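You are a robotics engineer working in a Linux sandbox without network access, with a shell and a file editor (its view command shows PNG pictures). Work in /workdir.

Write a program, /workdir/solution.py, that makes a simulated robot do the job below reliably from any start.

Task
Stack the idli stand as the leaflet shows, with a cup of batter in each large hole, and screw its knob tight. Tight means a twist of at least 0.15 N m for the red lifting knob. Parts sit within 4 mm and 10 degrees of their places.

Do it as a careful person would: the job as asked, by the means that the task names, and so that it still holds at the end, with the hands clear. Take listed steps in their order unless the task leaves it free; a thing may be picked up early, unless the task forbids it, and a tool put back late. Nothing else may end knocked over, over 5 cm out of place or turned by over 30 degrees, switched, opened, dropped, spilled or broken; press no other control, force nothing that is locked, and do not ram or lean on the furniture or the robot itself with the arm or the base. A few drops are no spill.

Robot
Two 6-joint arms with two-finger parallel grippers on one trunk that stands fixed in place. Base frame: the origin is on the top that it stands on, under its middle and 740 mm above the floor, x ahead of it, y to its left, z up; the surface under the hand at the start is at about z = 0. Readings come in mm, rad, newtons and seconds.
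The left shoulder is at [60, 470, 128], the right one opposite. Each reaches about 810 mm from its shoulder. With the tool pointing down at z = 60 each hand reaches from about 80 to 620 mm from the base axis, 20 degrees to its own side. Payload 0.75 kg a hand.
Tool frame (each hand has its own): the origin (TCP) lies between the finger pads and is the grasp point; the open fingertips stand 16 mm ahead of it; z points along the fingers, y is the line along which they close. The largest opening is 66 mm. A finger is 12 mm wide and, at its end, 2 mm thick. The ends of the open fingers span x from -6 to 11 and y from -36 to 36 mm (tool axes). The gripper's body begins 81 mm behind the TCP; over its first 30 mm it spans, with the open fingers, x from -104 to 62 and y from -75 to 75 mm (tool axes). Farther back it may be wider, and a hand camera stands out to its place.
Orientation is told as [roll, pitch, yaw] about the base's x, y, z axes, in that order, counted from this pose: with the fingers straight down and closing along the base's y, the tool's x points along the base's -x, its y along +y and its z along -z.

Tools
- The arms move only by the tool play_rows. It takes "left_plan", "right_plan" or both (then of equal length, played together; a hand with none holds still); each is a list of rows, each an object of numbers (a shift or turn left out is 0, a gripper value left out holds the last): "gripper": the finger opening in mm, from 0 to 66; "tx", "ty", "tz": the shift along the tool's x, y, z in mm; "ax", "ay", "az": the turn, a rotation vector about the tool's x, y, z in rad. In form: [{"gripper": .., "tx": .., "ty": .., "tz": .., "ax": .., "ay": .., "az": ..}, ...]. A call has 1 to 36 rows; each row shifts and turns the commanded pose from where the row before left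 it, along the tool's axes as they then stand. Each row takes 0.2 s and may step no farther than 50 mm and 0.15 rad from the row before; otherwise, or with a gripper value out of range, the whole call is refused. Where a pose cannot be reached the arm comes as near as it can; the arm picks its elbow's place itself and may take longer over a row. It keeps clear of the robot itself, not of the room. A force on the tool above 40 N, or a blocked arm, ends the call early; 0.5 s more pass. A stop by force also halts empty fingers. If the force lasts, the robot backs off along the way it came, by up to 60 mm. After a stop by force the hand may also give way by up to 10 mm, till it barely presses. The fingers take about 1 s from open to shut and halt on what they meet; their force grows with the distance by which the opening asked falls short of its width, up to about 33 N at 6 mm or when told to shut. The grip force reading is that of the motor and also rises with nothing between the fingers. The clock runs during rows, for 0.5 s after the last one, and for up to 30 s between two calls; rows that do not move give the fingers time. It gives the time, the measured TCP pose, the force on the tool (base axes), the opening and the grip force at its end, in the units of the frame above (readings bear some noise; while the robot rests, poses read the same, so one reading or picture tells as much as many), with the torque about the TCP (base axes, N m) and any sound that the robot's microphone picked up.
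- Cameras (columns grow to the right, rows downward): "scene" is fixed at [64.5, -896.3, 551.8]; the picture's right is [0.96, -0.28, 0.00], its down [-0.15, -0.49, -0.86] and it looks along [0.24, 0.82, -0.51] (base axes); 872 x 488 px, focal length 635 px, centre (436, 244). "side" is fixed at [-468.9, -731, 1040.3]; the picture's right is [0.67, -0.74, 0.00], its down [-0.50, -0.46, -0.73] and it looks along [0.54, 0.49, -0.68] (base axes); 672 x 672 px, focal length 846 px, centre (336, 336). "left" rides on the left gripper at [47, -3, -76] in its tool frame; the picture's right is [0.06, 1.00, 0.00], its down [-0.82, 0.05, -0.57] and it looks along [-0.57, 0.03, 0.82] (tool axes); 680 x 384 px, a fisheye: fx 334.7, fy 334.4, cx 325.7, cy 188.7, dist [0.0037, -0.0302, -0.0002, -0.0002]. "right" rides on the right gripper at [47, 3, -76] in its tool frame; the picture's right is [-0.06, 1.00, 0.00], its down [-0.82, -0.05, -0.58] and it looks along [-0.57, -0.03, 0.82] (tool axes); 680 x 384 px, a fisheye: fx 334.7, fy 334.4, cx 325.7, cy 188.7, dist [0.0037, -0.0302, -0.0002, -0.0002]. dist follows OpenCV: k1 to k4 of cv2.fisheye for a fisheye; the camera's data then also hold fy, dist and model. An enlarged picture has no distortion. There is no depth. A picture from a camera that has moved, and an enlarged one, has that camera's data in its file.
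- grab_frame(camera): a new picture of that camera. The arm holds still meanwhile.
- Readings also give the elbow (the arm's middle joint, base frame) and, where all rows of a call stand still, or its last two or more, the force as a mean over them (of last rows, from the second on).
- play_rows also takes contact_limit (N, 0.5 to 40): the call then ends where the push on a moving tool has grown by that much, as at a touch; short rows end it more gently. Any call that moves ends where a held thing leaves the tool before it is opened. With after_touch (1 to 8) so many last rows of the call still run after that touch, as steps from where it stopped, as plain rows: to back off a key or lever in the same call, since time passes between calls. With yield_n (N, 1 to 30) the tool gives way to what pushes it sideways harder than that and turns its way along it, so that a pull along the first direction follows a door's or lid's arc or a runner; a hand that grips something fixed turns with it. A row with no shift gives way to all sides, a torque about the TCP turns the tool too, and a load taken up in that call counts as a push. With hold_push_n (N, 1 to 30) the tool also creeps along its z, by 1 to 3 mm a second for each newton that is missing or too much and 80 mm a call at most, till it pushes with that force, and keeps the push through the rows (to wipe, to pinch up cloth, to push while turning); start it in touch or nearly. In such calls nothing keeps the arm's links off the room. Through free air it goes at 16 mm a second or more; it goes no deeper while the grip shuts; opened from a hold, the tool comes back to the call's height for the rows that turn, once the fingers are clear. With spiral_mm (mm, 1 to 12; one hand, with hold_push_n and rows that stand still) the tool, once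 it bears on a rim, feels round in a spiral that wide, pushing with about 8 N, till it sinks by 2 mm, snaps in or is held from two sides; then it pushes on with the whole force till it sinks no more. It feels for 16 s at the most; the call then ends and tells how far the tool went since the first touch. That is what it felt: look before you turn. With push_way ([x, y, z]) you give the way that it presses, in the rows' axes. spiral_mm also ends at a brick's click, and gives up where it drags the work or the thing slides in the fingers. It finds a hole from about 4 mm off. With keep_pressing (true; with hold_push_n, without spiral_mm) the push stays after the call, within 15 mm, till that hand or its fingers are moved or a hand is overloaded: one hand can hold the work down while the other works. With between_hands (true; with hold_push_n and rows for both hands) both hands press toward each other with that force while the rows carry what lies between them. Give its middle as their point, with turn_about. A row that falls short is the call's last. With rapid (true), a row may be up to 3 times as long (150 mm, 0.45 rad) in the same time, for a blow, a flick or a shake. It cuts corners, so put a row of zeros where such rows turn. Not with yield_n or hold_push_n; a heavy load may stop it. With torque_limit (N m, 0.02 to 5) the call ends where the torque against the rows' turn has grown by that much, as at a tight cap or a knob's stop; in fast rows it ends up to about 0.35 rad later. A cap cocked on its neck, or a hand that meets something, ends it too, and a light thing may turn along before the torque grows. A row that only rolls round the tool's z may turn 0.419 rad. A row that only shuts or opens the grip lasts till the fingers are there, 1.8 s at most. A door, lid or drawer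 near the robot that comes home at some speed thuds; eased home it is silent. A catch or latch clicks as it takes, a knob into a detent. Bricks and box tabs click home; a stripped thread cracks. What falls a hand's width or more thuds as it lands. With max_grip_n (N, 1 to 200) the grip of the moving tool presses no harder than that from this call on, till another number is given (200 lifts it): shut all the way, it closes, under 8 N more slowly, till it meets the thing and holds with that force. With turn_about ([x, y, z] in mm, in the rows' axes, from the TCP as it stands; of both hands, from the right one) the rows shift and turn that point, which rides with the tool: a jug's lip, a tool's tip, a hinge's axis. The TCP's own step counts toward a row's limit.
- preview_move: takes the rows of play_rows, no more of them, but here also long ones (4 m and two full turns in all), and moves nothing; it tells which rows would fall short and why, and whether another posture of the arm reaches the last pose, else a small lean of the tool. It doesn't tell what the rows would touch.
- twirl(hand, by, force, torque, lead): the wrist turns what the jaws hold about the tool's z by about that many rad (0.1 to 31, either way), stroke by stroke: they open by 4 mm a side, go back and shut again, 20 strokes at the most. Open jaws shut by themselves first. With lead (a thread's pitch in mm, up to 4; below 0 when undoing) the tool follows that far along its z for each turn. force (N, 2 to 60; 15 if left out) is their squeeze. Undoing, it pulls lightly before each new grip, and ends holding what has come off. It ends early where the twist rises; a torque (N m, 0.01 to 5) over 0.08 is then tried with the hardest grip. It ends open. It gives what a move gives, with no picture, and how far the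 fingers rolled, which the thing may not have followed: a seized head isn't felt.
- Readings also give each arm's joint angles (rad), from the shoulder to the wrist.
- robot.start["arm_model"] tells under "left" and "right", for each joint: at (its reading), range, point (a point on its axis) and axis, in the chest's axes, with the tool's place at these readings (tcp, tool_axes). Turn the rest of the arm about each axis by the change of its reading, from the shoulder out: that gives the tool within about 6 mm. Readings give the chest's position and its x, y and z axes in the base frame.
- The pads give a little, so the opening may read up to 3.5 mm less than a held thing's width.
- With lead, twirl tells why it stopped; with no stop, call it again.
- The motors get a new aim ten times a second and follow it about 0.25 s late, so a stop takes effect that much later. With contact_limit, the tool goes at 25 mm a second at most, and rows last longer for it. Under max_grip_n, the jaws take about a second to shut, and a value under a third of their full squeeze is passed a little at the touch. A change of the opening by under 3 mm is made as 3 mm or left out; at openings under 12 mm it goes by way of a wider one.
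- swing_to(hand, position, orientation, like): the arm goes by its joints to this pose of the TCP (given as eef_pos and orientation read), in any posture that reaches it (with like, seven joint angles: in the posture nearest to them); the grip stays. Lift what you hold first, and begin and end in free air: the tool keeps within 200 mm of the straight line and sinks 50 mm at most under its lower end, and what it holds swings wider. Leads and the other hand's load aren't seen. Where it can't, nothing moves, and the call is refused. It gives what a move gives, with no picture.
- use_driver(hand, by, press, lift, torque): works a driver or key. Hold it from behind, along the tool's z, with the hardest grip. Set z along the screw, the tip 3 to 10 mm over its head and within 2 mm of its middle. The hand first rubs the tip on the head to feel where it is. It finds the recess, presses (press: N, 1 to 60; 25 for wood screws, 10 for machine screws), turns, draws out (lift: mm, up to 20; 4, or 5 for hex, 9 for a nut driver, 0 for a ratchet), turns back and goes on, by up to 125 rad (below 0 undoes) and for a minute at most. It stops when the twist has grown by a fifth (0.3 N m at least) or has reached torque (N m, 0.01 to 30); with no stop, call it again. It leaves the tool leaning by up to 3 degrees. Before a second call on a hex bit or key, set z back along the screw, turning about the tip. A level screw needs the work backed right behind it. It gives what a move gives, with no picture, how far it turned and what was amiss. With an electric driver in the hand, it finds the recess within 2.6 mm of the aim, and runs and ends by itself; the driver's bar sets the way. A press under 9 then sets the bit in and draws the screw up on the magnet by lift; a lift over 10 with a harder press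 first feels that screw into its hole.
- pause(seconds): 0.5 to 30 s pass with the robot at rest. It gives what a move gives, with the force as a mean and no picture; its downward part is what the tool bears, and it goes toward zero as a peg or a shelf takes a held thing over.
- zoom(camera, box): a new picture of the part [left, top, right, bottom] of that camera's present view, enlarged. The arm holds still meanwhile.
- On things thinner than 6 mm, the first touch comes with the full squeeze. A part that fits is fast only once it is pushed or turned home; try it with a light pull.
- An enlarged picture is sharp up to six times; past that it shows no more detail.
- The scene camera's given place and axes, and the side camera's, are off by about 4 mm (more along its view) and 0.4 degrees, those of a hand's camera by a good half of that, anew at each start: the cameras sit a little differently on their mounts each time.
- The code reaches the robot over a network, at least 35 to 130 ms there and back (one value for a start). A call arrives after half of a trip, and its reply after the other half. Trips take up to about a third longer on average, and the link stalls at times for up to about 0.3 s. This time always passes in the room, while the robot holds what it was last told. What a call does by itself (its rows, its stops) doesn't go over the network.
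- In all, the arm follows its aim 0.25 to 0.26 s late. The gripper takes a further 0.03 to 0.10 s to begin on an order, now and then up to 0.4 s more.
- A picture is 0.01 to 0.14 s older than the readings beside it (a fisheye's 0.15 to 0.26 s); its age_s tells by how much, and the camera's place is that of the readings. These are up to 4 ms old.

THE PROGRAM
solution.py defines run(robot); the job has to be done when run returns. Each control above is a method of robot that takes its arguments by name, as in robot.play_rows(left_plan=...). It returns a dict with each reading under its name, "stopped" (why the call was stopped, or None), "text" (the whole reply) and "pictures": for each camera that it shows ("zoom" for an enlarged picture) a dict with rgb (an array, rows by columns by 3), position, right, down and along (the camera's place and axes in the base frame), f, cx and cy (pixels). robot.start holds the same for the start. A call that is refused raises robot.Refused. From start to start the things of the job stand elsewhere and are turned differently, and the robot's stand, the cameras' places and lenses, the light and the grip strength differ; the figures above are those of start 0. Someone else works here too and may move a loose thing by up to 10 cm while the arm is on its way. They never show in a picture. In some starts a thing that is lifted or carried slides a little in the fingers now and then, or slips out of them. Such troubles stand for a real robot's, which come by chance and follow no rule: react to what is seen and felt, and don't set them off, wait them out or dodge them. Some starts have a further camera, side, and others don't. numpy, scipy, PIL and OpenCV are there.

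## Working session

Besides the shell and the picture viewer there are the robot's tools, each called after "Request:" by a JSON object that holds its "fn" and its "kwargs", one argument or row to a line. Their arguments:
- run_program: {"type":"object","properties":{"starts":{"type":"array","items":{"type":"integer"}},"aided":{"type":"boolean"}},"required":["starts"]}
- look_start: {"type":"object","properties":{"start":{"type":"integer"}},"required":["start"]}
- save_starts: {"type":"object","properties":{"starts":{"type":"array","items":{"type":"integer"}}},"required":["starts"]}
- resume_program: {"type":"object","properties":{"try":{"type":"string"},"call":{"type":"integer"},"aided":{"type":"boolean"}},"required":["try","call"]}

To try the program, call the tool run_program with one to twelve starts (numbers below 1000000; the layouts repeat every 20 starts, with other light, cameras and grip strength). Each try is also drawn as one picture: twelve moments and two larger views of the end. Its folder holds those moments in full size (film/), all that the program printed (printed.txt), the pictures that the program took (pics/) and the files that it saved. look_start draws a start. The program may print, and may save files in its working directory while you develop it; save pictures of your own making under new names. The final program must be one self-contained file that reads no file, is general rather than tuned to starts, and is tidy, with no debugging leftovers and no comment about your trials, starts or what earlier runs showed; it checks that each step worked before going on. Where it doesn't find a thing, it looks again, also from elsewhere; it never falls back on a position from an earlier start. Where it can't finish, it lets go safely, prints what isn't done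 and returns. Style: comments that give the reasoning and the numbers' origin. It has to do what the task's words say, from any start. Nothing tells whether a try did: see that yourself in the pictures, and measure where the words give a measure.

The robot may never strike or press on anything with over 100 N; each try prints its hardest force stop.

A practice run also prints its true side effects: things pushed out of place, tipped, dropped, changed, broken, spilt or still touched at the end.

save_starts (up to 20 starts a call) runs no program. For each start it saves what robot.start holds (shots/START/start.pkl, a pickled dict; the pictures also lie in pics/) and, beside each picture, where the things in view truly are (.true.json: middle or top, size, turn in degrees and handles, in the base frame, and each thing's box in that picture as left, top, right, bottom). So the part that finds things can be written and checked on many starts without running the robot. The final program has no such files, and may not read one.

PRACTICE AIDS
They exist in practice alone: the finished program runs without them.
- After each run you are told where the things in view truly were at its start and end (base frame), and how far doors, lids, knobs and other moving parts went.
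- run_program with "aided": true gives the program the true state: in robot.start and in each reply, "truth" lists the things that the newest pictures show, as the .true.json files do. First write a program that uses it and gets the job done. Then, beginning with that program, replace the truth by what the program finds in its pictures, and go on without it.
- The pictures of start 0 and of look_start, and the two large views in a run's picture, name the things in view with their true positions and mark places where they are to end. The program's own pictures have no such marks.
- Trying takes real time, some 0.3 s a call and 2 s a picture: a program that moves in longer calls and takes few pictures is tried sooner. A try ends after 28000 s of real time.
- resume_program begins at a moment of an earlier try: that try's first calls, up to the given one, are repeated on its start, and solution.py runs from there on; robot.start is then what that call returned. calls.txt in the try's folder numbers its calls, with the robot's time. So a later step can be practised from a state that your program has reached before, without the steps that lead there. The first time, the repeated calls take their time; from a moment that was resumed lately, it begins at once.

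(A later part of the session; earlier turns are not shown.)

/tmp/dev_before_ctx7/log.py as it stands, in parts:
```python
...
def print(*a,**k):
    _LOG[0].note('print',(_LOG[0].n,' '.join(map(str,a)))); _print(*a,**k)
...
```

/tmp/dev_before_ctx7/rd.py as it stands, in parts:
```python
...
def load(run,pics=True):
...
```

```bash
cd /workdir && sed -n 301,600p dev/job.py; cat dev/log.py dev/faults.py dev/show.py dev/build.py
```

```text
        for picture in itertools.chain([arm.look()], self.survey.look_round(arm, carry(stand.plate, seat), 210)):
            if kind is not PLATE:
                self.survey.sight_stand(picture, [part])
            guess = pose(carry(stand.plate, seat), (stand.tip if kind is PLATE else stand.plate)[:3, :3])
            seen = kind.sight(picture, guess, [POST.at(stand.tip)] * (kind is not KNOB))
            dbg('seated', seen and (difference(seen.in_base, guess) * [1, 1, 1, 57, 57, 57]).round(1), seen and round(level_distance(seen.at_height(guess[2, 3]), guess[:3, 3]), 1))
            if seen is None:
                continue
            # Heights come from apparent sizes, so they are less sure than places.
            point, high = seen.at_height(guess[2, 3]), seen.in_base[2, 3] - guess[2, 3]
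            if level_distance(point, guess[:3, 3]) < 3 and -6 < high < 4 and tilt_of(seen.in_base) < 7 * DEG:
                if kind is PLATE:
                    stand.set_plate(level_pose(point, yaw_of(seen.in_base)))
                stand.parts = [] if kind is PLATE else stand.parts + [part]
                return True, None
            astray = Part(kind, level_pose(seen.in_base[:3, 3]))
        return False, astray

    # ------------------------------------------------------------ cups

    def add_cup(self):
        """The holes are filled from the far side, so that the hand never reaches over a cup."""
        stand = self.scene.stand
        seats = [seat for seat in HOLES + UP * CUP_BAND if not any(np.allclose(seat, part.point) for part in stand.parts)]
        seat = max(seats, key=lambda seat: level_distance(carry(stand.plate, seat), self.left.shoulder))
        return lambda: self.place(self.left, CUP, seat, self.put_cup)

    def put_cup(self, seat):
        scene, stand, arm = self.scene, self.scene.stand, self.left

        def point(z):
            """A cup turns its plate as it slides in: aim it so that the plates' holes come in line."""
            turn = np.clip(stand.turn_to_post(yaw_of(stand.plate)), -2 * DEG, 2 * DEG)
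            return carry(stand.plate, rotation(UP * turn) @ seat) + UP * z

        hover = CUP.height + 8  # its foot clears the other cups
        depth = GRIPS[CUP].depth
        options = [((lean - LOOKING_DOWN) / 12, [grip_pose(point(z - depth), yaw, lean) for z in (hover, 0)])
                   for yaw in HEADINGS for lean in (LOOKING_DOWN, -24, -18, -10, 0, 12)]
        tool = scene.best_poses(arm, options, [TIERS, CLUTTER])[0]
        dbg('CUP', seat[:2], lean_of(tool), np.degrees(heading(tool)))
        held = self.fetch(arm, CUP, lean_of(tool))

        def goal(z, yaw):
            return level_pose(point(z), yaw) @ inverse(held.frame)

        options = [(0, [goal(z, yaw) for z in (hover, 0)]) for yaw in HEADINGS]
        yaw = yaw_of(scene.best_poses(arm, options, [TIERS, CLUTTER], room=0)[0] @ held.frame)
        self.approach(arm, lambda: goal(hover, yaw), self.survey.sight_stand)
        arm.land(goal(CUP.height - CUP_BAND + 4, yaw), held.point, within=1.8)
        # Its tapered foot centres it over the last 4 mm; led all the way, it could cock in the fingers.
        arm.line_to(goal(3.5, yaw), 5, touching=True)
        dbg('down', arm.miss(goal(0, yaw), held.point))
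        if arm.miss(goal(0, yaw), held.point)[2] > 11:  # caught on the sheet, it stays 17 mm high
            raise Setback('the cup does not go into its hole')
        self.release(arm)
        arm.line_to(shifted(arm.tool, UP * 30), 10)

    # ------------------------------------------------------------ spacers, plates and the washer

    def add_on_post(self, kind, z):
        return lambda: self.place(self.right, kind, UP * z, functools.partial(self.thread, kind))

    def thread(self, kind, seat):
        scene, stand, arm = self.scene, self.scene.stand, self.right
        tip, depth = stand.tip[2, 3], GRIPS[kind].depth
        over = tip + kind.height + 10
        # With the fingertips 83 mm under the post's tip, the camera comes within 10 mm of it.
        # The lowest parts slide the rest of the way by themselves.
        lowest = max(stand.plate[2, 3] + seat[2] + 1, tip - 83 + depth)
        options = [(0, [grip_pose(stand.on_axis(z - depth), yaw, LOOKING_DOWN) for z in (over + 15, lowest)]) for yaw in HEADINGS]
        planned = heading(scene.best_poses(arm, options, [POST, CLUTTER])[0])
        dbg('THREAD', kind.name, np.degrees(planned))
        held = self.fetch(arm, kind, LOOKING_DOWN, planned - yaw_of(stand.tip) if kind is PLATE else None)

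        def goal(z, yaw):
            return level_pose(stand.on_axis(z), yaw + stand.turn_to_post(yaw) * (kind is PLATE)) @ inverse(held.frame)

        def aside(yaw):
            """From here the post's top is seen beside the part, or through one of a plate's holes."""
            tool = goal(over, yaw)
            if kind is not PLATE:
                return backed_off(tool, 24)
            return shifted(tool, -max(HOLES @ stand.tip[:3, :3].T, key=lambda hole: hole @ tool[:3, 0]))

        options = [(0, [goal(over, yaw), goal(lowest, yaw), aside(yaw), backed_off(goal(over, yaw), 40)]) for yaw in HEADINGS]
        yaw = yaw_of(scene.best_poses(arm, options, [POST, CLUTTER], room=0)[0] @ held.frame)
        self.approach(arm, lambda: aside(yaw), self.survey.sight_post)
        foot = carry(held.frame, -UP * kind.height)
        # The soft arm pushes with 1 N for each mm that it lags; from about 6 N the thin washer flips.
        patience = 3.5 if kind is WASHER else 6.0

        def gets_past(level):
            """Lower the part in small steps, till it is past a level or lags behind."""
            for below in np.arange(patience - 0.5, 12, 1.5):
                tool = goal(level + kind.height - below, yaw)
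                arm.line_to(tool, 2.5, touching=True)
                lag = arm.miss(tool, foot)[2]
                dbg('stage', level, below, arm.miss(tool, foot))
                if below - lag > 4 or lag > patience:
                    return below - lag > 4

        # The joints stop by chance within about 1 mm, which is all the play: so try more than once.
        for _ in range(4):
            arm.line_to(goal(over + 2, yaw), 15)
            arm.land(goal(tip + kind.height + 4, yaw), foot, within=0.8, tries=5)
            dbg('over', arm.miss(goal(tip + kind.height + 4, yaw), foot), np.degrees(heading(arm.tool)))
            if gets_past(tip) and (kind is WASHER or gets_past(tip - TIP + SHOULDER)):
                break
            scene.lift(arm, tip + 2)
        else:
            raise Setback(f'the {kind.name} does not get onto the post')
        arm.line_to(goal(lowest, yaw), 6, touching=True)
        dbg('home', arm.miss(goal(lowest, yaw), foot))
        if arm.miss(goal(lowest, yaw), foot)[2] > 7:
            raise Setback(f'the {kind.name} does not slide down the post')
        self.release(arm)
        scene.travel(arm, backed_off(goal(over, yaw), 40))

    # ------------------------------------------------------------ the knob

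    def stroke_start(self):
        """The hand's axes, upright and turned back as far as a stroke needs."""
        return tool_axes(np.arctan2(*(self.scene.stand.tip[:3, 3] - self.right.shoulder)[1::-1]) + STROKE / 2, 0)

    def add_knob(self):
        return lambda: self.place(self.right, KNOB, UP * KNOB_SET_ON, self.start_knob)

    def start_knob(self, _):
        """Feel the knob onto the stud, and give it a first turn before letting go."""
        stand, arm = self.scene.stand, self.right
        held, axes = self.fetch(arm, KNOB, 0), self.stroke_start()

        def foot():
            return carry(held.frame, -UP * KNOB.height)

        def goal(z, offset=(0, 0)):
            return pose(stand.tip[:3, 3] + UP * z + axes @ ([*offset, 0] - foot()), axes)

        def touch(offset):
            """Where the knob's foot comes to rest under about 8 N, counted from the post's tip."""
            arm.line_to(goal(10, offset), 10)
            arm.land(goal(4, offset), foot(), within=1.0, tries=4)
            arm.line_to(goal(-9, offset), 2.5, touching=True)
            self.check_grip(arm)
            dbg('touch', np.round(offset, 1), arm.miss(goal(0), foot()), arm.reply['right_contact_force'])
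            return arm.miss(goal(0), foot())

        self.approach(arm, lambda: backed_off(goal(10), 20), self.survey.sight_post)
        # The bore is hidden. A touch beside it tells the height at which the knob merely rests on
        # the stud; within 1.3 mm of the bore's middle it sinks 3 to 4 mm lower.
        heights = [touch((0, 5))[2]]
        for offset in [(0, 0), (0, 0), *ring(1.5, 0, 6)[:, :2]]:
            miss = touch(offset)
            if np.median(heights) - miss[2] > 2.3 and np.hypot(*miss[:2]) < 4.5:
                break
            heights.append(miss[2])
        else:
            raise Setback('the knob does not go onto the stud')
        # The push that is left helps the thread to catch.
        arm.roll(STROKE, 0.14, torque_limit=0.12)
        dbg('first stroke', arm.miss(goal(0), foot()), arm.reply['stopped'], arm.reply['right_moment'])
        self.release(arm)

    def grip_knob(self):
        """Turn the open hand back, centre it on the knob and shut it."""
        scene, stand, arm, grip = self.scene, self.scene.stand, self.right, GRIPS[KNOB]
        knob = stand.parts[-1]

        def goal():
            return pose(carry(stand.plate, knob.point) + UP * (FINGERTIPS[2] - grip.depth), self.stroke_start())

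        if np.linalg.norm(arm.miss(goal())) > 12:
            scene.travel(arm, goal())
        else:
            arm.roll(wrap(heading(arm.tool) - heading(goal()) + np.pi - 1) - np.pi + 1, 0.4)
        guess = stand.plate @ knob.frame
        seen = KNOB.sight(arm.look(), guess)
        dbg('knob', seen and (round(seen.match, 2), seen.in_base[:3, 3].round(1)), arm.miss(goal()))
        if seen:
            stand.set_tip(level_pose([*seen.in_base[:2, 3], stand.tip[2, 3]], yaw_of(stand.tip)))
            knob.frame = shifted(knob.frame, UP * (seen.in_base[2, 3] - guess[2, 3]))
        miss = arm.miss(goal())
        if np.hypot(*miss[:2]) > 1.5 or abs(miss[2]) > 2.5:
            arm.line_to(shifted(goal(), UP * 6), 8)
            arm.land(goal())
        arm.grip(0, grip.force)
        if not self.has_width(arm, grip.width):
            raise Setback(f'the fingers shut to {arm.gap:.0f} mm instead of on the knob')

    def screw_knob(self):
        """Stroke by stroke till the twist rises: 8 mm of thread take ten strokes at a pitch of 1 mm."""
        arm = self.right
        for _ in range(14):
            self.grip_knob()
            if self.scene.stand.parts[-1].point[2] > KNOB_SET_ON - 1.5:  # the thread may not have caught yet
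                arm.line_to(shifted(arm.tool, -3 * UP), touching=True)
            ran_free = arm.roll(STROKE, 0.14, torque_limit=0.12)
            dbg('stroke', ran_free, arm.angles[5], arm.reply['right_moment'], arm.reply['right_contact_force'], arm.gap)
            if ran_free:
                self.idle_twists.append(arm.reply['right_moment'][2])
            tight = not ran_free and self.tighten()
            arm.grip(WIDE_OPEN if tight else 46)
            if tight:
                return
        raise Stuck('the knob does not get tight')

    def tighten(self):
        """Turn on in small steps, since a stop on torque springs back. Tells whether the twist is enough.

        The readings include the joint's friction, as seen while the knob ran free. The aim of
        0.25 N m leaves room for their noise. Pressing down keeps the stand from turning along.
        """
        arm, idle = self.right, np.median(self.idle_twists or [0.1])
        arm.line_to(shifted(arm.tool, -7 * UP), touching=True)
        twists = [0.0]
        while len(twists) < 22 and min(twists[-2:]) < 0.25:
            arm.roll(0.02, 0.02)
            twists.append(arm.reply['right_moment'][2] - idle)
        dbg('twists', idle, np.round(twists, 2), arm.angles[5], arm.reply['right_contact_force'])
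        return min(twists[-2:]) > 0.19

    # ------------------------------------------------------------ the whole

    def steps(self):
        """What is to be done, in the leaflet's order: a name, the hand, and the step to try."""
        yield 'finding the parts', self.right, self.survey.first
        yield 'moving the stand into reach', self.right, self.bring_stand_near
        yield 'calibrating at the stand', self.right, self.calibrate_at_stand
        for tier in (1, 2, 3):
            if tier > 1:
                yield f'the plate of tier {tier}', self.right, self.add_on_post(PLATE, TIER)
            for number in (1, 2, 3, 4):
                yield f'cup {number} of tier {tier}', self.left, self.add_cup()
            yield f'spacer {tier}', self.right, self.add_on_post(SPACER, HUB_TOP + SPACER.height)
        yield 'the washer', self.right, self.add_on_post(WASHER, HUB_TOP + SPACER.height + WASHER.height)
        yield 'setting the knob on', self.right, self.add_knob()
        yield 'screwing the knob tight', self.right, self.screw_knob

    def persist(self, name, arm, step):
        for tried in range(TRIES):
            try:
                if tried:
                    self.recover(arm)
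                return step()
            except Setback as setback:
                print(f'Setback at {name}: {setback}')
        raise Stuck(f'it failed {TRIES} times')

    def withdraw(self, arm):
        """Put back what is in hand, and get clear."""
        if self.scene.held[arm]:
            self.put_back(arm)
        self.scene.park(arm)


def run(robot):
    job = Job(robot)
    for name, arm, step in job.steps():
        try:
            job.persist(name, arm, step)
        except Stuck as reason:
            print(f'Not done: {name} and all that follows, as {reason}.')
            break
    else:
        print('Done: the stand is stacked and its knob is tight.')
    for arm in job.arms:
        try:
            job.persist('withdrawing', arm, functools.partial(job.withdraw, arm))
        except Stuck:
            print(f'Not done: the {arm.name} hand could not withdraw.')

# ---- dev only: logging wrapper
import pickle as _pk, traceback as _tb, time as _tm
np.set_printoptions(suppress=True,linewidth=200)
_LOG=[None]
class _Log:
    def __init__(s,robot):
        s._r=robot; s.start=robot.start; s.Refused=robot.Refused; s._f=open('log.pkl','wb'); s.n=0; _LOG[0]=s
        s._put('start',{},robot.start)
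    def _put(s,name,kw,rep):
        o={k:v for k,v in rep.items() if k!='pictures'}; o['n']=s.n
        o['pictures']={c:{k:(v if k!='rgb' else cv2.imencode('.png',v)[1]) for k,v in p.items()} for c,p in rep.get('pictures',{}).items()}
        _pk.dump((name,kw,o),s._f); s._f.flush()
    def note(s,tag,obj):
        _pk.dump(('note',tag,obj),s._f); s._f.flush()
    def __getattr__(s,name):
        def f(**kw):
            rep=getattr(s._r,name)(**kw); s.n+=1; s._put(name,kw,rep); return rep
        return f
_follow=Arm.follow
def _f(s,path,*a,**k):
    q0=s.angles.copy()
    try: return _follow(s,path,*a,**k)
    finally:
        if len(path): _LOG[0].note('follow',dict(n=_LOG[0].n,arm=s.name,q0=q0,goal=path[-1],prev=path[max(len(path)-3,0)],q=s.angles.copy(),aim=s.aim,push=s.push,tq=s.gravity_torques(s.angles),miss=difference(s.tool,s.true_tool(path[-1])),tool=s.tool,who=[f.name for f in _tb.extract_stack()[-5:-1]]))
Arm.follow=_f
_look=Arm.look
def _l(s,*a,**k):
    p=_look(s,*a,**k); p.n=_LOG[0].n; _LOG[0].note('look',dict(n=p.n,arm=s.name,errors=s.errors.copy(),gap=s.gap,who=[f.name for f in _tb.extract_stack()[-5:-1]])); return p
Arm.look=_l
_lookc=Arm.look_closely
def _lc(s,*a,**k):
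    p=_lookc(s,*a,**k); p.n=_LOG[0].n; _LOG[0].note('look',dict(n=p.n,arm=s.name,errors=s.errors.copy(),gap=s.gap,who=[f.name for f in _tb.extract_stack()[-5:-1]])); return p
Arm.look_closely=_lc
_fit=Picture.fit
def _ft(s,outline,guess,spread,reach,solids=()):
    r=_fit(s,outline,guess,spread,reach,solids); who=[f.name for f in _tb.extract_stack()[-4:-1]]
    if 'sightings' not in who and 'find' not in who and 'calibrate_on_plates' not in who:
        fr=r.frame if r else inverse(s.camera)@guess; X=carry(fr,outline(inverse(fr)[:3,3])[:,:3]); X=X[s.shows(X,solids)] if len(X) else X
        _LOG[0].note('fit',dict(n=getattr(s,'n',0),who=who,guess=guess,base=r and r.in_base,tool=r and r.in_tool,match=r and r.match,cover=r and r.cover,px=s.project(X)))
    return r
Picture.fit=_ft
_print=print
def print(*a,**k):
    _LOG[0].note('print',(_LOG[0].n,' '.join(map(str,a)))); _print(*a,**k)
def dbg(*a):
    _LOG[0].note('print',(_LOG[0].n,' '.join(str(np.round(x,3) if isinstance(x,(float,np.ndarray)) else x) for x in a)))
_run=run
def run(robot):
    _run(_Log(robot))

# ---- dev only: the program drops parts itself, mid-carry
_approach=Job.approach; _F={'n':0}
def _ap(s,arm,hover,sight):
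    if 'plan' not in _F:
        g=np.random.default_rng(int(abs(s.left.robot.start['left_eef_pos'][0]*1000+s.left.robot.start['right_eef_pos'][1]*77)))
        _F['plan']={int(g.choice([0,1,2,3,6,7,8,9])):g.uniform(0.1,.6), int(g.choice([4,10,16])):g.uniform(0,.4), int(g.choice([14,15,17,18])):g.uniform(0.2,1)}; _F['g']=g; _F['done']=set()
    k=len(_F['done'])
    if k in _F['plan']:
        share=_F['plan'].pop(k); goal=hover(); R=s.scene.route(arm,goal); P=[arm.tool]+R
        L=np.cumsum([0]+[np.linalg.norm(a[:3,3]-b[:3,3])+1 for a,b in zip(P,P[1:])]); d=share*L[-1]
        for i,T in enumerate(R):
            if L[i+1]<d: arm.line_to(T,20)
            else: arm.line_to(arm.way(arm.tool,T)((d-L[i])/(L[i+1]-L[i])),20); break
        T=arm.tool
        try: arm.line_to(shifted(pose(T[:3,3],tool_axes(heading(T),(lean_of(T)+_F['g'].uniform(0,25))*DEG)),UP*4),10)
        except Setback: pass
        h=s.scene.held[arm]; print('INJECT',h.kind.name,round(share,2),carry(arm.tool,h.point).round(),'off post',round(level_distance(carry(arm.tool,h.point),s.scene.stand.tip[:3,3])))
        arm.grip(66); raise Setback('injected drop')
    return _approach(s,arm,hover,sight)
Job.approach=_ap
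_persist=Job.persist
def _ps(s,name,arm,step):
    _persist(s,name,arm,step)
    if 'done' in _F: _F['done'].add(name)
Job.persist=_ps
TRIES=6
import sys; sys.path.insert(0,'/workdir/dev'); import rd,numpy as np
np.set_printoptions(suppress=True,linewidth=200,precision=2)
run=sys.argv[1]; a=int(sys.argv[2]) if len(sys.argv)>2 else 0; b=int(sys.argv[3]) if len(sys.argv)>3 else 1e9; mv=len(sys.argv)>4
for n,t,o in rd.load('/workdir/runs/'+run,False):
    if n!='note':
        if a<=o['n']<=b and o.get('stopped'): print(o['n'],'STOP',o['stopped'])
        continue
    if t=='print' and a<=o[0]<=b: print(o[0],o[1].replace('array','').replace('np.float64','').replace('  ',' ').replace('  ',' '))
    if t=='follow' and mv and a<=o['n']<=b: print('   ',o['n'],o['who'][-1],o['miss'][:3],np.degrees(o['miss'][3:]),'dq',((o['goal']-o['q0'])*1e3).round().astype(int),'miss',((o['q']-o['goal'])*1e3).round(1))
import sys
open('/workdir/solution.py','w').write('\n'.join(open('/workdir/dev/'+p+'.py').read() for p in sys.argv[1:]))
```

```bash
cd /workdir; ls runs | tail -12; cat runs/019_start32/printed.txt | cut -c1-220; python3 dev/show.py 019_start32 | tail -70 | cut -c1-200
```

```text
018_start20
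018_start23
018_start26
018_start30
019_start21
019_start22
019_start31
019_start32
019_start35
019_start36
019_start37
019_start38
INJECT cup 0.44 [338. 298. 117.] off post 316
Setback at cup 4 of tier 2: injected drop
Setback at cup 4 of tier 2: the cup is not in its place
INJECT spacer 0.08 [ 256. -213.   89.] off post 220
Setback at spacer 2: injected drop
Setback at spacer 2: the spacer is not in its place
Setback at spacer 2: right hand out of reach, approached as far as the arm can
INJECT washer 0.61 [ 338. -111.  135.] off post 164
Setback at the washer: injected drop
Setback at the washer: the washer is not in its place
Setback at the washer: stopped in row 6 (right hand): the force on the tool passed its limit at 41 N (the readings are from after the stop); the commanded pose is now the measured one
Setback at the washer: stopped in row 7 (right hand): the force on the tool passed its limit at 41 N (the readings are from after the stop); the commanded pose is now the measured one
Setback at the washer: stopped in row 7 (right hand): the force on the tool passed its limit at 40 N (the readings are from after the stop); the commanded pose is now the measured one
Setback at the washer: stopped in row 9 (right hand): the force on the tool passed its limit at 40 N (the readings are from after the stop); the commanded pose is now the measured one
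Not done: the washer and all that follows, as it failed 6 times.
544 post ((0.83), (0.83), ([ 0.377, -1.576, -0.026]))
546 over [-0.203 -0.247 -0.662] 174.469
547 stage 164.0 5.5 [-0.196 -0.536 0.259]
548 stage 152.0 5.5 [-0.374 -0.424 0.606]
549 home [-0.341 -0.417 0.349]
553 stand ((0.72), (0.31), ([-0.2, 0.5, 1.2, 0. , -1.2])) -3.3
553  sight spacer ((0.92), (0.73), True)
553 seated [-0.4 -0.2 1. -0.3 -0.4 -0. ] 0.2
553 THREAD washer 168.0
555  sight washer ((0.56), (0.56), True)
555  sight washer ((0.77), (0.77), True)
555  sight washer ((0.92), (0.92), True)
555 washer seen [-0.5 0. -0. -0. ]
558  sight washer ((0.47), (0.47), True)
558  sight washer ((0.53), (0.53), True)
558  sight washer ((1.0), (1.0), True)
558 washer seen [-0.2 0.2 0. -0. ]
559 reached [-0.275 -1.449 0.628]
561 gap 23.3 25.1 [-1.799 -0.939 -1.45 ]
564 INJECT washer 0.61 [ 338. -111. 135.] off post 164
566 Setback at the washer: injected drop
574 search washer [ 337.646 -111.342 134.891] [('washer', [322.9, -74.9, 2.0], 0)]
574 Setback at the washer: the washer is not in its place
576 THREAD washer 168.0
579  sight washer ((0.72), (0.72), True)
579  sight washer ((0.48), (0.48), True)
579  sight washer ((0.38), (0.38), True)
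579 washer seen [-1.2 1. 0. -0. ]
584  sight washer ((0.83), (0.83), True)
584  sight washer ((0.58), (0.58), True)
584  sight washer ((0.42), (0.42), True)
584 washer seen [ 0.5 -0.3 0. -0. ]
591 STOP stopped in row 6 (right hand): the force on the tool passed its limit at 41 N (the readings are from after the stop); the commanded pose is now the measured one
591 Setback at the washer: stopped in row 6 (right hand): the force on the tool passed its limit at 41 N (the readings are from after the stop); the commanded pose is now the measured one
593 THREAD washer 168.0
597  sight washer ((0.72), (0.72), True)
597  sight washer ((0.48), (0.48), True)
597  sight washer ((0.34), (0.34), True)
597 washer seen [-0.7 -0. -0. -0. ]
602  sight washer ((0.89), (0.89), True)
602  sight washer ((0.61), (0.61), True)
602  sight washer ((0.39), (0.39), True)
602 washer seen [ 0.6 -0. 0. 0. ]
609 STOP stopped in row 7 (right hand): the force on the tool passed its limit at 41 N (the readings are from after the stop); the commanded pose is now the measured one
609 Setback at the washer: stopped in row 7 (right hand): the force on the tool passed its limit at 41 N (the readings are from after the stop); the commanded pose is now the measured one
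611 THREAD washer 168.0
661 search washer None []
663  sight washer ((0.75), (0.75), True)
663  sight washer ((0.56), (0.56), True)
663  sight washer ((0.41), (0.41), True)
663 washer seen [-0.4 0.3 0. -0. ]
668  sight washer ((0.83), (0.83), True)
668  sight washer ((0.62), (0.62), True)
668  sight washer ((0.38), (0.38), True)
668 washer seen [ 0.4 -0.5 0. -0. ]
675 STOP stopped in row 7 (right hand): the force on the tool passed its limit at 40 N (the readings are from after the stop); the commanded pose is now the measured one
675 Setback at the washer: stopped in row 7 (right hand): the force on the tool passed its limit at 40 N (the readings are from after the stop); the commanded pose is now the measured one
677 THREAD washer 168.0
727 search washer None []
729  sight washer ((0.73), (0.73), True)
729  sight washer ((0.5), (0.5), True)
729  sight washer ((0.31), (0.31), True)
729 washer seen [ 0.4 0.6 0. -0. ]
734  sight washer ((0.89), (0.89), True)
734  sight washer ((0.62), (0.62), True)
734  sight washer ((0.31), (0.31), True)
734 washer seen [-0.4 -0.7 0. -0. ]
741 STOP stopped in row 9 (right hand): the force on the tool passed its limit at 40 N (the readings are from after the stop); the commanded pose is now the measured one
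741 Setback at the washer: stopped in row 9 (right hand): the force on the tool passed its limit at 40 N (the readings are from after the stop); the commanded pose is now the measured one
741 Not done: the washer and all that follows, as it failed 6 times.
```

```bash
cd /workdir && python3 dev/show.py 019_start32 584 593 m | cut -c1-200; cat dev/fitview.py; python3 dev/fitview.py 019_start32 1.3 2 579 584
```

```text
584  sight washer ((0.83), (0.83), True)
584  sight washer ((0.58), (0.58), True)
584  sight washer ((0.42), (0.42), True)
584 washer seen [ 0.5 -0.3 0. -0. ]
    587 line_to [-0.42  2.36  0.95] [ 0.53 -0.11  0.04] dq [-2  1  2 -4 10  3] miss [ 2.  -1.4 -1.1  3.9 -6.3 -0.4]
    588 line_to [-0.62  2.47  6.95] [ 0.72 -0.04 -0.07] dq [ -2  12   9  -4 -12   0] miss [  1.3 -11.6  -5.2   7.1   6.   -0.5]
    589 land [-0.22  2.46  6.64] [ 0.7  -0.39 -0.07] dq [-1 12  5 -7 -6  1] miss [  2.9 -12.3  -2.8   1.1   1.3   3.6]
    590 land [-0.32  2.37  5.64] [ 0.69 -0.39 -0.07] dq [-3 12  3 -1 -1 -4] miss [  2.9 -11.2  -1.    1.1  -1.6   3.7]
591 STOP stopped in row 6 (right hand): the force on the tool passed its limit at 41 N (the readings are from after the stop); the commanded pose is now the measured one
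    591 line_to [ 0.3   0.59 15.34] [0.48 0.01 0.29] dq [  0  18  13   0 -31   0] miss [ -1.7 -25.1 -12.7   5.4  30.9  -9.3]
591 Setback at the washer: stopped in row 6 (right hand): the force on the tool passed its limit at 41 N (the readings are from after the stop); the commanded pose is now the measured one
593 THREAD washer 168.0
# fitview RUN scale cols n n n ... : logged pictures with the fits drawn in
exec(open('/workdir/dev/off.py').read())
run,s,cols=sys.argv[1],float(sys.argv[2]),int(sys.argv[3]); ns=[int(a) for a in sys.argv[4:]]; ims=[]
for p in looks(run,min(ns),max(ns)):
    if p.n in ns:
        k=s*384/p.rgb.shape[0]; im=draw(p,[],s=k)
        for f,c in zip(p.fits,[(0,255,255),(255,0,255),(255,255,0),(0,0,255)]*20): draw(p,f['px'],c,im,k)
        im=np.pad(im,((0,0),(0,int(round(680*s))-im.shape[1]),(0,0)))[:int(384*s)]
        cv2.putText(im,f'{p.n} {p.who[-1]}',(4,16),0,.5,(0,255,255),1); ims.append(im)
sheet(ims,cols)
```

View /workdir/pics/m.png

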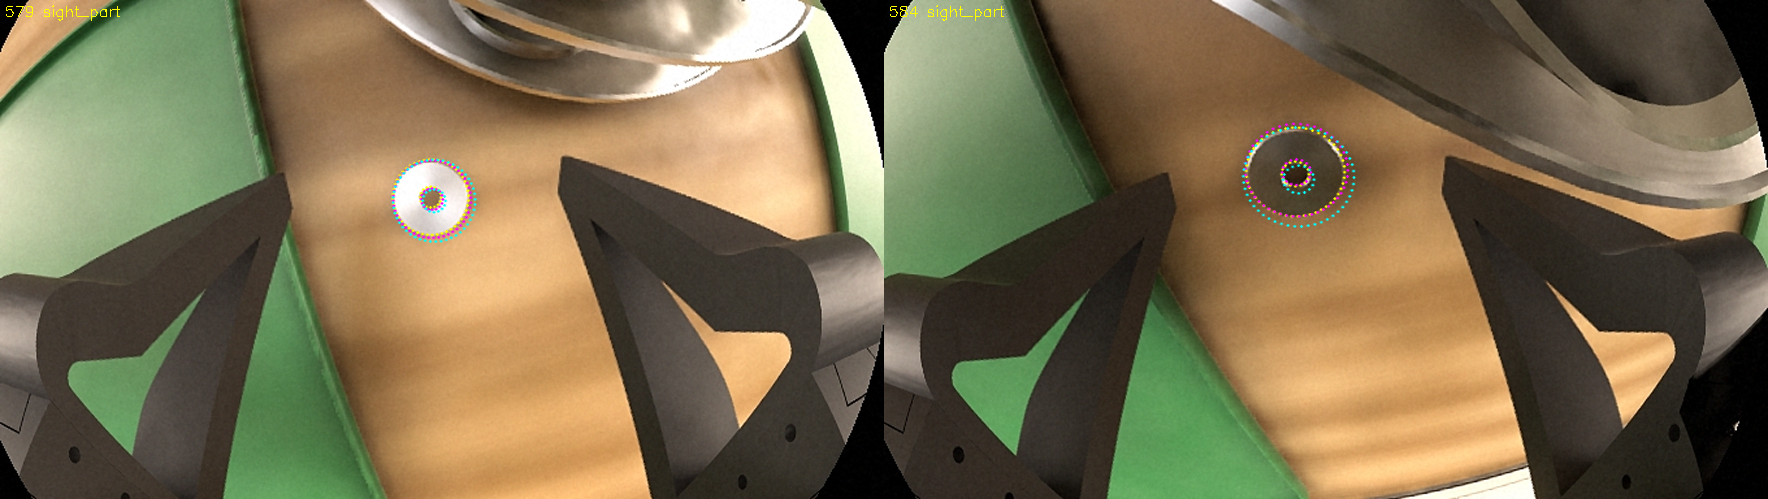

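```bash
cd /workdir && cat runs/019_start38/printed.txt | cut -c1-200; python3 dev/show.py 019_start38 | grep -v "  sight" | tail -24 | cut -c1-200; echo; cat runs/019_start31/printed.txt | cut -c1-200; python3 dev/show.py 019_start31 | grep -A22 "INJECT knob" | cut -c1-200
```

```text
INJECT cup 0.43 [254. 238.  94.] off post 237
Setback at cup 3 of tier 1: injected drop
Setback at cup 3 of tier 1: the cup is not in its place
INJECT spacer 0.19 [ 241. -220.  105.] off post 225
Setback at spacer 2: injected drop
Setback at spacer 2: the spacer is not in its place
INJECT cup 0.48 [210. 369. 132.] off post 365
Setback at cup 3 of tier 3: injected drop
Setback at cup 3 of tier 3: the cup is not in its place
Setback at cup 3 of tier 3: the left hand has no room or reach at [435. 220.  90.]
Setback at cup 3 of tier 3: the left hand has no room or reach at [435. 220.  90.]
Setback at cup 4 of tier 3: the left hand has no room or reach at [436. 221.  90.]
Setback at cup 4 of tier 3: the left hand has no room or reach at [435. 221.  90.]
Setback at cup 4 of tier 3: the left hand has no room or reach at [435. 220.  90.]
Setback at cup 4 of tier 3: the fallen cup was no longer where it had been seen
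Setback at cup 4 of tier 3: the fallen cup was no longer where it had been seen
Setback at cup 4 of tier 3: the left hand has no room or reach at [436. 221.  90.]
Not done: cup 4 of tier 3 and all that follows, as it failed 6 times.
559 fallen cup seen [0.4 0.3 0. 0.2]
559 Setback at cup 4 of tier 3: the left hand has no room or reach at [436. 221. 90.]
561 CUP [36.06 36.06] -29.0 60.0
610 search cup None []
613 fallen cup seen [-0.5 -0.1 0. -0.1]
613 Setback at cup 4 of tier 3: the left hand has no room or reach at [435. 221. 90.]
615 CUP [36.06 36.06] -29.0 60.0
664 search cup None []
667 fallen cup seen [-0.3 -1. 0. -1.1]
667 Setback at cup 4 of tier 3: the left hand has no room or reach at [435. 220. 90.]
669 CUP [36.06 36.06] -29.0 60.0
699 search cup None [('fallen cup', [679.1, 567.6, 31.8], 44)]
701 fallen cup seen False
735 search cup [679.079 567.56 31.789] [('fallen cup', [678.9, 567.3, 31.8], 44)]
735 Setback at cup 4 of tier 3: the fallen cup was no longer where it had been seen
737 CUP [36.06 36.06] -29.0 60.0
739 fallen cup seen False
792 search cup [678.901 567.336 31.789] []
792 Setback at cup 4 of tier 3: the fallen cup was no longer where it had been seen
794 CUP [36.06 36.06] -29.0 60.0
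843 search cup None [('fallen cup', [679.4, 567.5, 31.8], 44)]
846 fallen cup seen [0.8 1.1 0. 1.5]
846 Setback at cup 4 of tier 3: the left hand has no room or reach at [436. 221. 90.]
846 Not done: cup 4 of tier 3 and all that follows, as it failed 6 times.

INJECT cup 0.13 [200. 381.  89.] off post 376
Setback at cup 3 of tier 2: injected drop
Setback at cup 3 of tier 2: the cup is not in its place
INJECT spacer 0.12 [ 238. -208.   94.] off post 214
Setback at spacer 2: injected drop
Setback at spacer 2: the spacer is not in its place
INJECT knob 0.67 [ 318. -118.  163.] off post 157
Setback at setting the knob on: injected drop
Setback at setting the knob on: the knob is not in its place
Setback at setting the knob on: the knob does not go onto the stud
Setback at setting the knob on: the knob does not go onto the stud
Setback at setting the knob on: the knob does not go onto the stud
Setback at setting the knob on: the knob does not go onto the stud
Not done: setting the knob on and all that follows, as it failed 6 times.
550 INJECT knob 0.67 [ 318. -118. 163.] off post 157
552 Setback at setting the knob on: injected drop
580 search knob [ 319.471 -117.313 163.298] [('knob', [270.7, -156.5, 25.0], 0), ('fallen knob', [270.0, -156.7, 15.0], 103)]
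580 Setback at setting the knob on: the knob is not in its place
584  sight knob ((0.98), (0.98), True)
584  sight knob ((0.95), (0.95), True)
584 knob seen [-1.1 2.2 0. 0. ]
586  sight knob ((0.92), (0.92), True)
586  sight knob ((0.94), (0.94), True)
586 knob seen [-0.2 0.5 0. 0. ]
587 reached [0.457 0.308 1.394]
589 gap 28.8 21.7 [ 0.359 -0.445 -0.113]
595  sight knob ((1.0), (0.59), True)
595 held 0 28.8 [-0.9 -0.6 -2.3 0. 0.1 -0. ]
596 post ((0.89), (0.48), ([-0.127, -1.073, 0.035]))
601 touch [0 5] [ 3.17 -4.432 -1.731] [4.0, 7.9, 7.4]
604 touch [0 0] [ 0.29 0.748 -1.761] [2.7, 5.9, 7.8]
607 touch [0 0] [-0.171 1.418 -1.575] [2.3, 7.5, 6.4]
611 touch [1.4 0.5] [ 1.441 -0.28 -1.628] [2.4, 8.1, 5.9]
614 touch [0.3 1.5] [ 0.913 -0.951 -1.582] [2.9, 8.9, 7.5]
618 touch [-1.1 1. ] [ 0.073 -0.52 -1.542] [3.3, 9.7, 5.6]
622 touch [-1.4 -0.5] [-1.049 0.265 -1.818] [2.4, 6.9, 6.1]
628 touch [-0.3 -1.5] [-0.972 1.11 -1.743] [3.7, 7.8, 6.9]
```

```bash
cd /workdir && python3 dev/fitview.py 019_start38 1.0 2 613 701 && cp pics/m.png pics/m1.png && python3 dev/fitview.py 019_start31 1.0 2 584 586 && python3 -c "
import cv2,numpy as np
a=cv2.imread('pics/m1.png');b=cv2.imread('pics/m.png');cv2.imwrite('pics/m.png',np.vstack([a,b]))"
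```

```text
(no output)
```

View /workdir/pics/m.png

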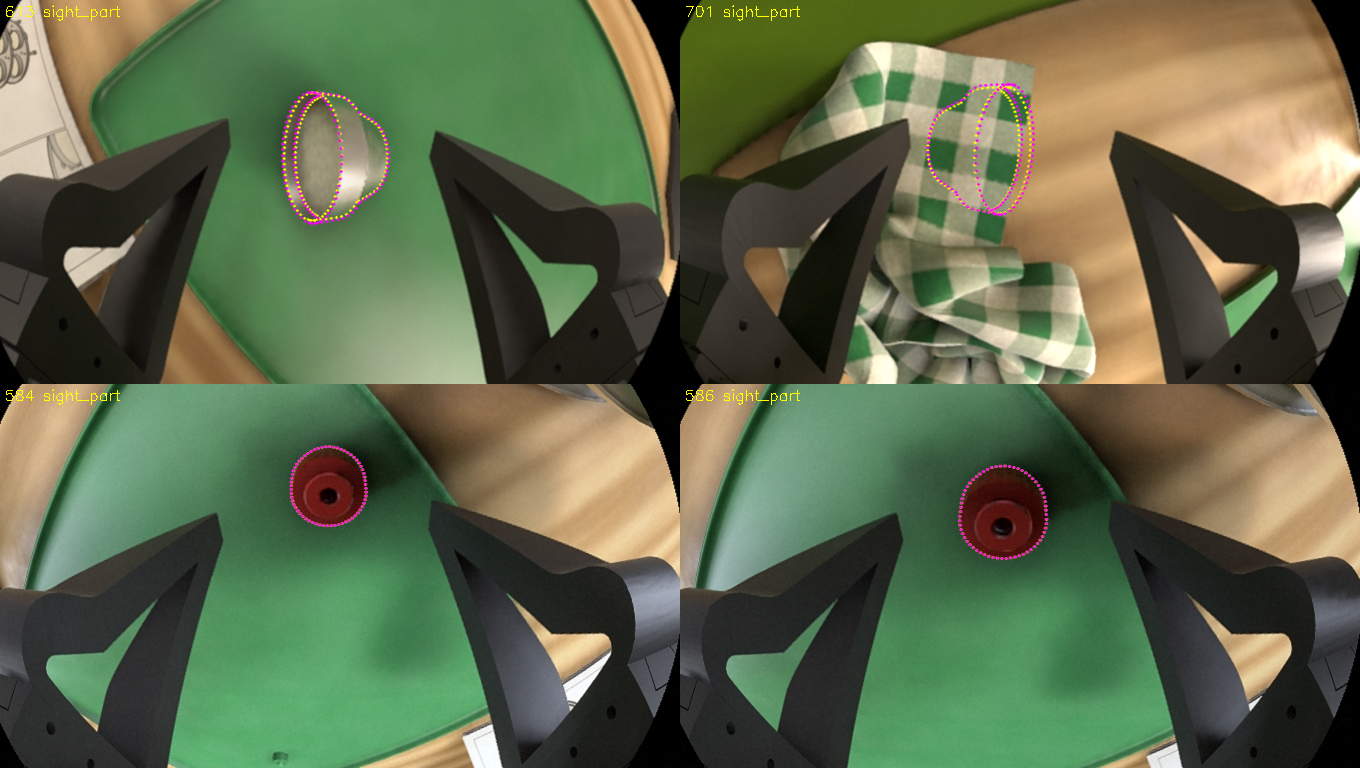

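```bash
cd /workdir && cat dev/off.py dev/mock.py dev/rd.py
```

```text
# dev only: rebuild Pictures (with the calibration of the moment) from a logged run
import sys,time,pickle,copy; sys.path.insert(0,'/workdir/dev')
for _p in ('core','parts','scene'): exec(open(f'/workdir/dev/{_p}.py').read())
import rd
np.set_printoptions(suppress=True,linewidth=200,precision=2)
class _R: pass
def looks(run,lo=0,hi=1e9,final=False):
    L=rd.load('/workdir/runs/'+run,False); NF={}
    for m,u,f in L:
        if m=='note' and u=='fit': NF.setdefault(f['n'],[]).append(f)
    r=_R(); r.start=L[0][2]
    dec=lambda p:{**p,'rgb':cv2.imdecode(p['rgb'],1)}
    r.start={**r.start,'pictures':{c:dec(p) for c,p in r.start['pictures'].items()}}
    arms={n:Arm(r,n) for n in ('left','right')}; last=None
    fin={o['arm']:o['errors'] for n,t,o in L if n=='note' and t=='look'}
    for n,t,o in L:
        if n!='note':
            if 'left_eef_pos' in o:
                for a in arms.values(): a.reply_=o
            last=o
        elif t=='look' and lo<=o['n']<=hi:
            a=copy.copy(arms[o['arm']]); a.read(a.reply_); a.errors=fin[o['arm']] if final else o['errors']
            d=dec(list(last['pictures'].values())[0])
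            if int(run[:3])<=16: a.angles=a.angles_for(camera_pose(d)@inverse(a.mount),a.angles)
            p=Picture(d,a,o.get('scale',1)); p.data=d; p.n=o['n']; p.who=o['who']; p.fits=NF.get(p.n,[])
            if p.fisheye is None and p.fits and 'scale' not in o:
                q=Picture(d,a,6*np.linalg.norm(carry(inverse(p.camera),p.fits[0]['guess'][:3,3]))/d['f']); q.n,q.who,q.fits,q.data=p.n,p.who,p.fits,d; p=q
            yield p
def draw(p,pts,col=(0,255,255),im=None,s=1):
    im=cv2.resize(p.rgb[:,:,::-1],None,fx=s,fy=s,interpolation=cv2.INTER_CUBIC) if im is None else im
    for u in pts: cv2.circle(im,tuple(np.round(((u+.5)*s-.5)*8).astype(int)),6,col,-1,cv2.LINE_AA,3)
    return im
def sheet(ims,cols,name='/workdir/pics/m.png'):
    ims=ims+[ims[0]*0]*(-len(ims)%cols); cv2.imwrite(name,np.vstack([np.hstack(ims[i:i+cols]) for i in range(0,len(ims),cols)]))
# dev only: kinematic mock, vision always confirms the guess
import sys,pickle,json,glob,time,copy
for _p in ('core','parts','scene','survey','job'): exec(compile(open(f'/workdir/dev/{_p}.py').read(),_p,'exec'))
np.set_printoptions(suppress=True,linewidth=200,precision=1)
V=len(sys.argv)==2
def dbg(*a):
    if V and a[0] in('CUP','THREAD','spot','stand grip','over','stroke','twists'): print(*a)
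Arm.SAG=Arm.SAG*0; Arm.PLAY=Arm.PLAY*0; Arm.PLAY_PER_LOAD=Arm.PLAY_PER_LOAD*0
class Mock:
    class Refused(Exception): pass
    def __init__(s,st):
        s.start=pickle.load(open(f'/workdir/shots/{st}/start.pkl','rb')); s.k={n:Arm(s,n) for n in('left','right')}; s.t=0; s.n=0; s.w=0; s.turn=0; s.pics=0
    def reply(s,stopped=None,m=0.09):
        r=dict(stopped=stopped); s.n+=1
        for n,a in s.k.items():
            T=a.chain(a.angles)[0]; r[n+'_eef_pos']=T[:3,3].tolist(); r[n+'_orientation']=Rotation.from_matrix(T[:3,:3]@FINGERS_DOWN).as_euler('xyz').tolist()
            r[n+'_joint angles']=np.insert(a.angles,2,0).tolist(); r[n+'_finger_gap']=a.gap; r[n+'_moment']=[0,0,m]; r[n+'_contact_force']=[0,0,0]; r[n+'_grasp_force']=0
        return r
    def play_rows(s,left_plan=None,right_plan=None,**o):
        a=s.k['left' if left_plan else 'right']; rows=left_plan or right_plan; assert len(rows)<=36,len(rows); s.t+=.5+.2*len(rows); stop=None
        for r in rows:
            t=np.array([r.get(k,0) for k in('tx','ty','tz')]); w=np.array([r.get(k,0) for k in('ax','ay','az')])
            assert np.linalg.norm(t)<=50 and (np.linalg.norm(w)<=.15 or set(r)=={'az'} and abs(w[2])<=.419),r
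            if 'gripper' in r: a.gap=r['gripper'] or WIDTH[0]; s.t+=1
            a.angles=a.angles_for(a.chain(a.angles)[0]@pose(t,rotation(w)),a.angles)
            assert (a.angles>a.limits[:,0]).all() and (a.angles<a.limits[:,1]).all(),a.angles
            if 'torque_limit' in o:
                s.turn+=w[2]
                if s.turn>38: stop='torque'; break
        if 'hold_push_n' in o: a.angles=a.angles_for(a.chain(a.angles)[0]@pose([0,0,4+4.4*('spiral_mm' in o)]),a.angles)
        return s.reply(stop,.4 if s.turn>38 else .09)
    def swing_to(s,**k): s.t+=1; return s.reply()
    def grab_frame(s,camera):
        a=s.k[camera]; c=a.chain(a.angles)[0]@a.mount; s.pics+=1
        return dict(pictures={camera:{**s.start['pictures'][camera],'position':c[:3,3],'right':c[:3,0],'down':c[:3,1],'along':c[:3,2]}})
    def zoom(s,camera,box): return dict(pictures=dict(zoom=s.grab_frame(camera)['pictures'][camera]))
Picture.fit=lambda s,o,g,*a,**k: Sighting(s,inverse(s.camera)@g,np.eye(6),.9,.9)
Picture.seek=lambda s,o,g,*a,**k: g
Kind.has_colour=lambda *a: True
WIDTH=[8]; _fetch=Job.fetch
def fetch(s,arm,kind,*a): WIDTH[0]=GRIPS[kind].width-1.5; return _fetch(s,arm,kind,*a)
Job.fetch=fetch
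_miss=Arm.miss; TOUCH=[0]
def miss(s,*a):
    m=_miss(s,*a)
    if sys._getframe(1).f_code.co_name=='touch': m[2]=0 if np.hypot(*m[:2])>1.3 else -3.5
    return m
Arm.miss=miss
_route=Scene.route
def route(s,arm,goal):
    t=time.time(); r=_route(s,arm,goal); t=time.time()-t
    if t>2: print('SLOW',arm.name,round(t,1),len(r),arm.tool[:3,3].round(),goal[:3,3].round(),[(T[:3,3].round().tolist(),round(heading(T)/DEG)) for T in r] if V else '')
    return r
Scene.route=route
for st in map(int,sys.argv[1:]):
    th={}
    for f in glob.glob(f'/workdir/shots/{st}/pics/*.true.json'):
        for t in json.load(open(f))['things']: th[(t['name'],tuple(t['centre']))]=t
    def first(s):
        sc=s.scene
        for a in s.arms: sc.park(a)
        for (n,c),t in th.items():
            if 'base' in n: sc.stand=Stand(level_pose([*c[:2],24],wrap(t['yaw']*DEG,np.pi/2))); B=np.array([*c[:2],0])
            else:
                k=CUP if 'cup' in n else SPACER if 'spacer' in n else PLATE if 'plate' in n else None
                if k: sc.loose.append(Part(k,level_pose([*c[:2],k.rest],t['yaw']*DEG)))
        for k,cnt,ds in((CUP,12,[(x,y) for x in(-155,-50,55) for y in(190,282,374,466)]),(SPACER,3,[(-150,-158),(-150,-213),(-150,-268)]),(PLATE,2,[(24,-214),(-108,-404)]),(WASHER,1,[(64,-367)]),(KNOB,1,[(66,-440)])):
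            for d in sorted(ds,key=lambda d:-min([level_distance(p.point,B[:2]+d) for p in sc.loose if p.kind is k]+[999]))[:cnt-sum(p.kind is k for p in sc.loose)]: sc.loose.append(Part(k,level_pose([*(B[:2]+d),k.rest])))
        sc.unknown=[]; sc.fence_off_leaflet(max(B[0],*[p.point[0] for p in sc.loose if p.kind is PLATE])+88,B[1])
        Survey.free_spot=lambda s:np.array([220-20*(B[1]>40),np.clip(5,B[1]-20,B[1]+45),24])
    Survey.first=first; WIDTH[0]=7.5
    t=time.time(); r=Mock(st); print('== start',st,end=' '); run(r); print('   calls',r.n,'pics',r.pics,'clock',round(r.t),'cpu',round(time.time()-t),flush=True)
import pickle,cv2,numpy as np,glob
def load(run,pics=True):
    if isinstance(run,int): run=glob.glob(f'/workdir/runs/{run:03d}_*')[0]
    out=[]
    with open(run+'/log.pkl','rb') as f:
        while True:
            try: e=pickle.load(f)
            except EOFError: break
            if e[0]!='note' and pics:
                for p in e[2]['pictures'].values(): p['rgb']=cv2.imdecode(p['rgb'],1)
            out.append(e)
    return out
```

```bash
cd /workdir && cat > dev/u1.py <<'E'
import sys,glob; sys.path.insert(0,'/workdir/dev'); import rd,numpy as np,collections
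np.set_printoptions(suppress=True,linewidth=200,precision=1)
D=collections.defaultdict(list)
for run in sorted(glob.glob('/workdir/runs/01[79]_start*')):
    for n,t,o in rd.load(run,False):
        if n=='note' and t=='follow':
            w=o['who']; 
            key='land' if 'land' in w else 'travel' if 'travel' in w else 'lift' if 'lift' in w else w[-2]
            D[key].append((*o['miss'][:3],np.abs(o['q']-o['goal']).max()*1e3,run[-10:],o['n'],w[-3]))
for k,v in D.items():
    a=np.array([x[:4] for x in v]); print(k,len(a),'z',np.percentile(a[:,2],[0,1,50,99,99.9,100]),'xy',np.percentile(np.hypot(a[:,0],a[:,1]),[50,99,100]),'q',np.percentile(a[:,3],[50,99,100]))
for k in ('land','travel'):
    for x in sorted(D[k],key=lambda x:-np.linalg.norm(x[:3]))[:14]: print(k,np.array(x[:4]),x[4:])
E
python3 dev/u1.py
```

```text
travel 3436 z [-17.8  -3.2   0.1   3.1   4.9   5.7] xy [ 1.2  4.6 43.7] q [   6.6   23.1 1326.9]
bring_stand_near 80 z [-7.6 -7.5  0.3  5.5  5.8  5.8] xy [1.  2.8 3.1] q [ 6.5 14.1 15.8]
land 926 z [-4.2 -3.2  0.3  8.1 11.2 11.9] xy [0.9 3.2 4.9] q [ 5.6 16.9 23.4]
fetch 150 z [-1.4 -1.2  0.2  1.3  1.4  1.4] xy [0.5 1.5 2.2] q [ 3.7 11.3 14.2]
lift 303 z [-10.8  -3.4  -1.5   0.8   1.2   1.3] xy [1.  2.9 3. ] q [ 5.9 19.5 24.3]
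put_cup 356 z [-3.7 -2.5  0.1  3.1  3.8  3.9] xy [0.7 1.9 2.4] q [ 6.  16.6 27.4]
thread 163 z [-3.7 -2.7  0.   3.7  4.6  4.7] xy [0.8 2.7 3.3] q [ 5.7 13.8 14.9]
gets_past 197 z [-3.6 -2.5  0.5  3.5  5.1  5.1] xy [0.6 1.6 1.8] q [ 5.2 14.3 15.2]
touch 104 z [-2.2 -1.1  4.5 10.3 10.4 10.4] xy [0.7 2.1 2.8] q [10.7 21.  24.3]
grip_knob 47 z [-4.3 -3.1  0.6  3.2  3.3  3.3] xy [0.9 2.5 2.6] q [ 7.3 17.2 17.4]
screw_knob 53 z [2.8 2.8 3.  3.  3.  3. ] xy [0.1 0.3 0.3] q [ 6.2 12.  12.6]
tighten 8 z [6.7 6.7 6.9 6.9 6.9 6.9] xy [0.2 0.2 0.2] q [10.8 14.9 15. ]
take 155 z [-1.6 -1.1  0.2 15.1 15.3 15.3] xy [0.7 2.  2.8] q [ 3.8 26.2 30.9]
_ap 49 z [-1.5 -1.5  0.3  2.4  3.   3.1] xy [1.  3.4 4. ] q [ 5.7 14.3 15. ]
put_back 10 z [-1.3 -1.3 -0.1  2.4  2.5  2.5] xy [1.1 2.1 2.2] q [ 5.8 10.7 11. ]
pick 7 z [-0.9 -0.9  0.4  0.9  0.9  1. ] xy [2.4 2.8 2.9] q [6.3 9.9 9.9]
land [ 0.3  1.3 11.9 21.8] ('19_start32', 581, 'pick')
land [ 0.2  2.5 11.1 21.4] ('19_start32', 665, 'pick')
land [ 0.8  2.5 11.  16.9] ('19_start32', 731, 'pick')
land [-0.4  2.2 11.  23.4] ('19_start32', 599, 'pick')
land [ 0.6  2.6  9.5 19.6] ('19_start32', 582, 'fetch')
land [ 0.6  2.6  9.2 14.6] ('19_start32', 600, 'fetch')
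land [ 0.4  3.2  8.9 16.3] ('19_start32', 732, 'fetch')
land [-0.2  3.   8.6 14.6] ('19_start32', 666, 'fetch')
land [ 0.5  2.4  8.5 12.1] ('19_start32', 583, 'fetch')
land [ 0.5  2.9  8.3 11.6] ('19_start32', 601, 'fetch')
land [ 0.1  3.2  7.8 14.1] ('19_start32', 667, 'fetch')
land [-0.1  2.6  7.7 14.8] ('19_start32', 733, 'fetch')
land [-0.5  3.8  7.   9.4] ('19_start32', 672, 'pick')
land [-0.4  3.5  6.9  9.9] ('19_start32', 738, 'pick')
travel [  -6.1  -43.3  -17.8 1326.9] ('17_start20', 117, 'approach')
travel [-21.2  14.9  -0.7 505.8] ('19_start32', 377, 'hover')
travel [-9.4 -3.1 -1.  18.8] ('17_start28', 400, 'approach')
travel [ 6.6 -3.5  3.8 30.2] ('17_start30', 369, 'fetch')
travel [ 7.2 -2.7  1.8 24.8] ('19_start36', 303, 'hover')
travel [ 6.1 -2.8  3.6 23.7] ('17_start23', 267, 'fetch')
travel [ 1.1  6.8  1.7 24.4] ('17_start28', 412, 'fetch')
travel [-6.   2.9 -1.4 23.9] ('19_start35', 371, 'approach')
travel [-5.5  2.8  2.8 18.8] ('19_start36', 497, 'approach')
travel [ 1.6 -1.6 -6.3 14.3] ('19_start22', 196, 'look_at')
travel [ 4.1 -2.   4.9 25.8] ('19_start38', 706, 'look_at')
travel [ 0.6  6.   2.7 20.7] ('17_start28', 392, 'fetch')
travel [-5.3 -0.6 -3.6 28. ] ('19_start38', 665, 'hover')
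travel [ 2.8 -1.5  5.6 25. ] ('17_start30', 919, 'park')
```

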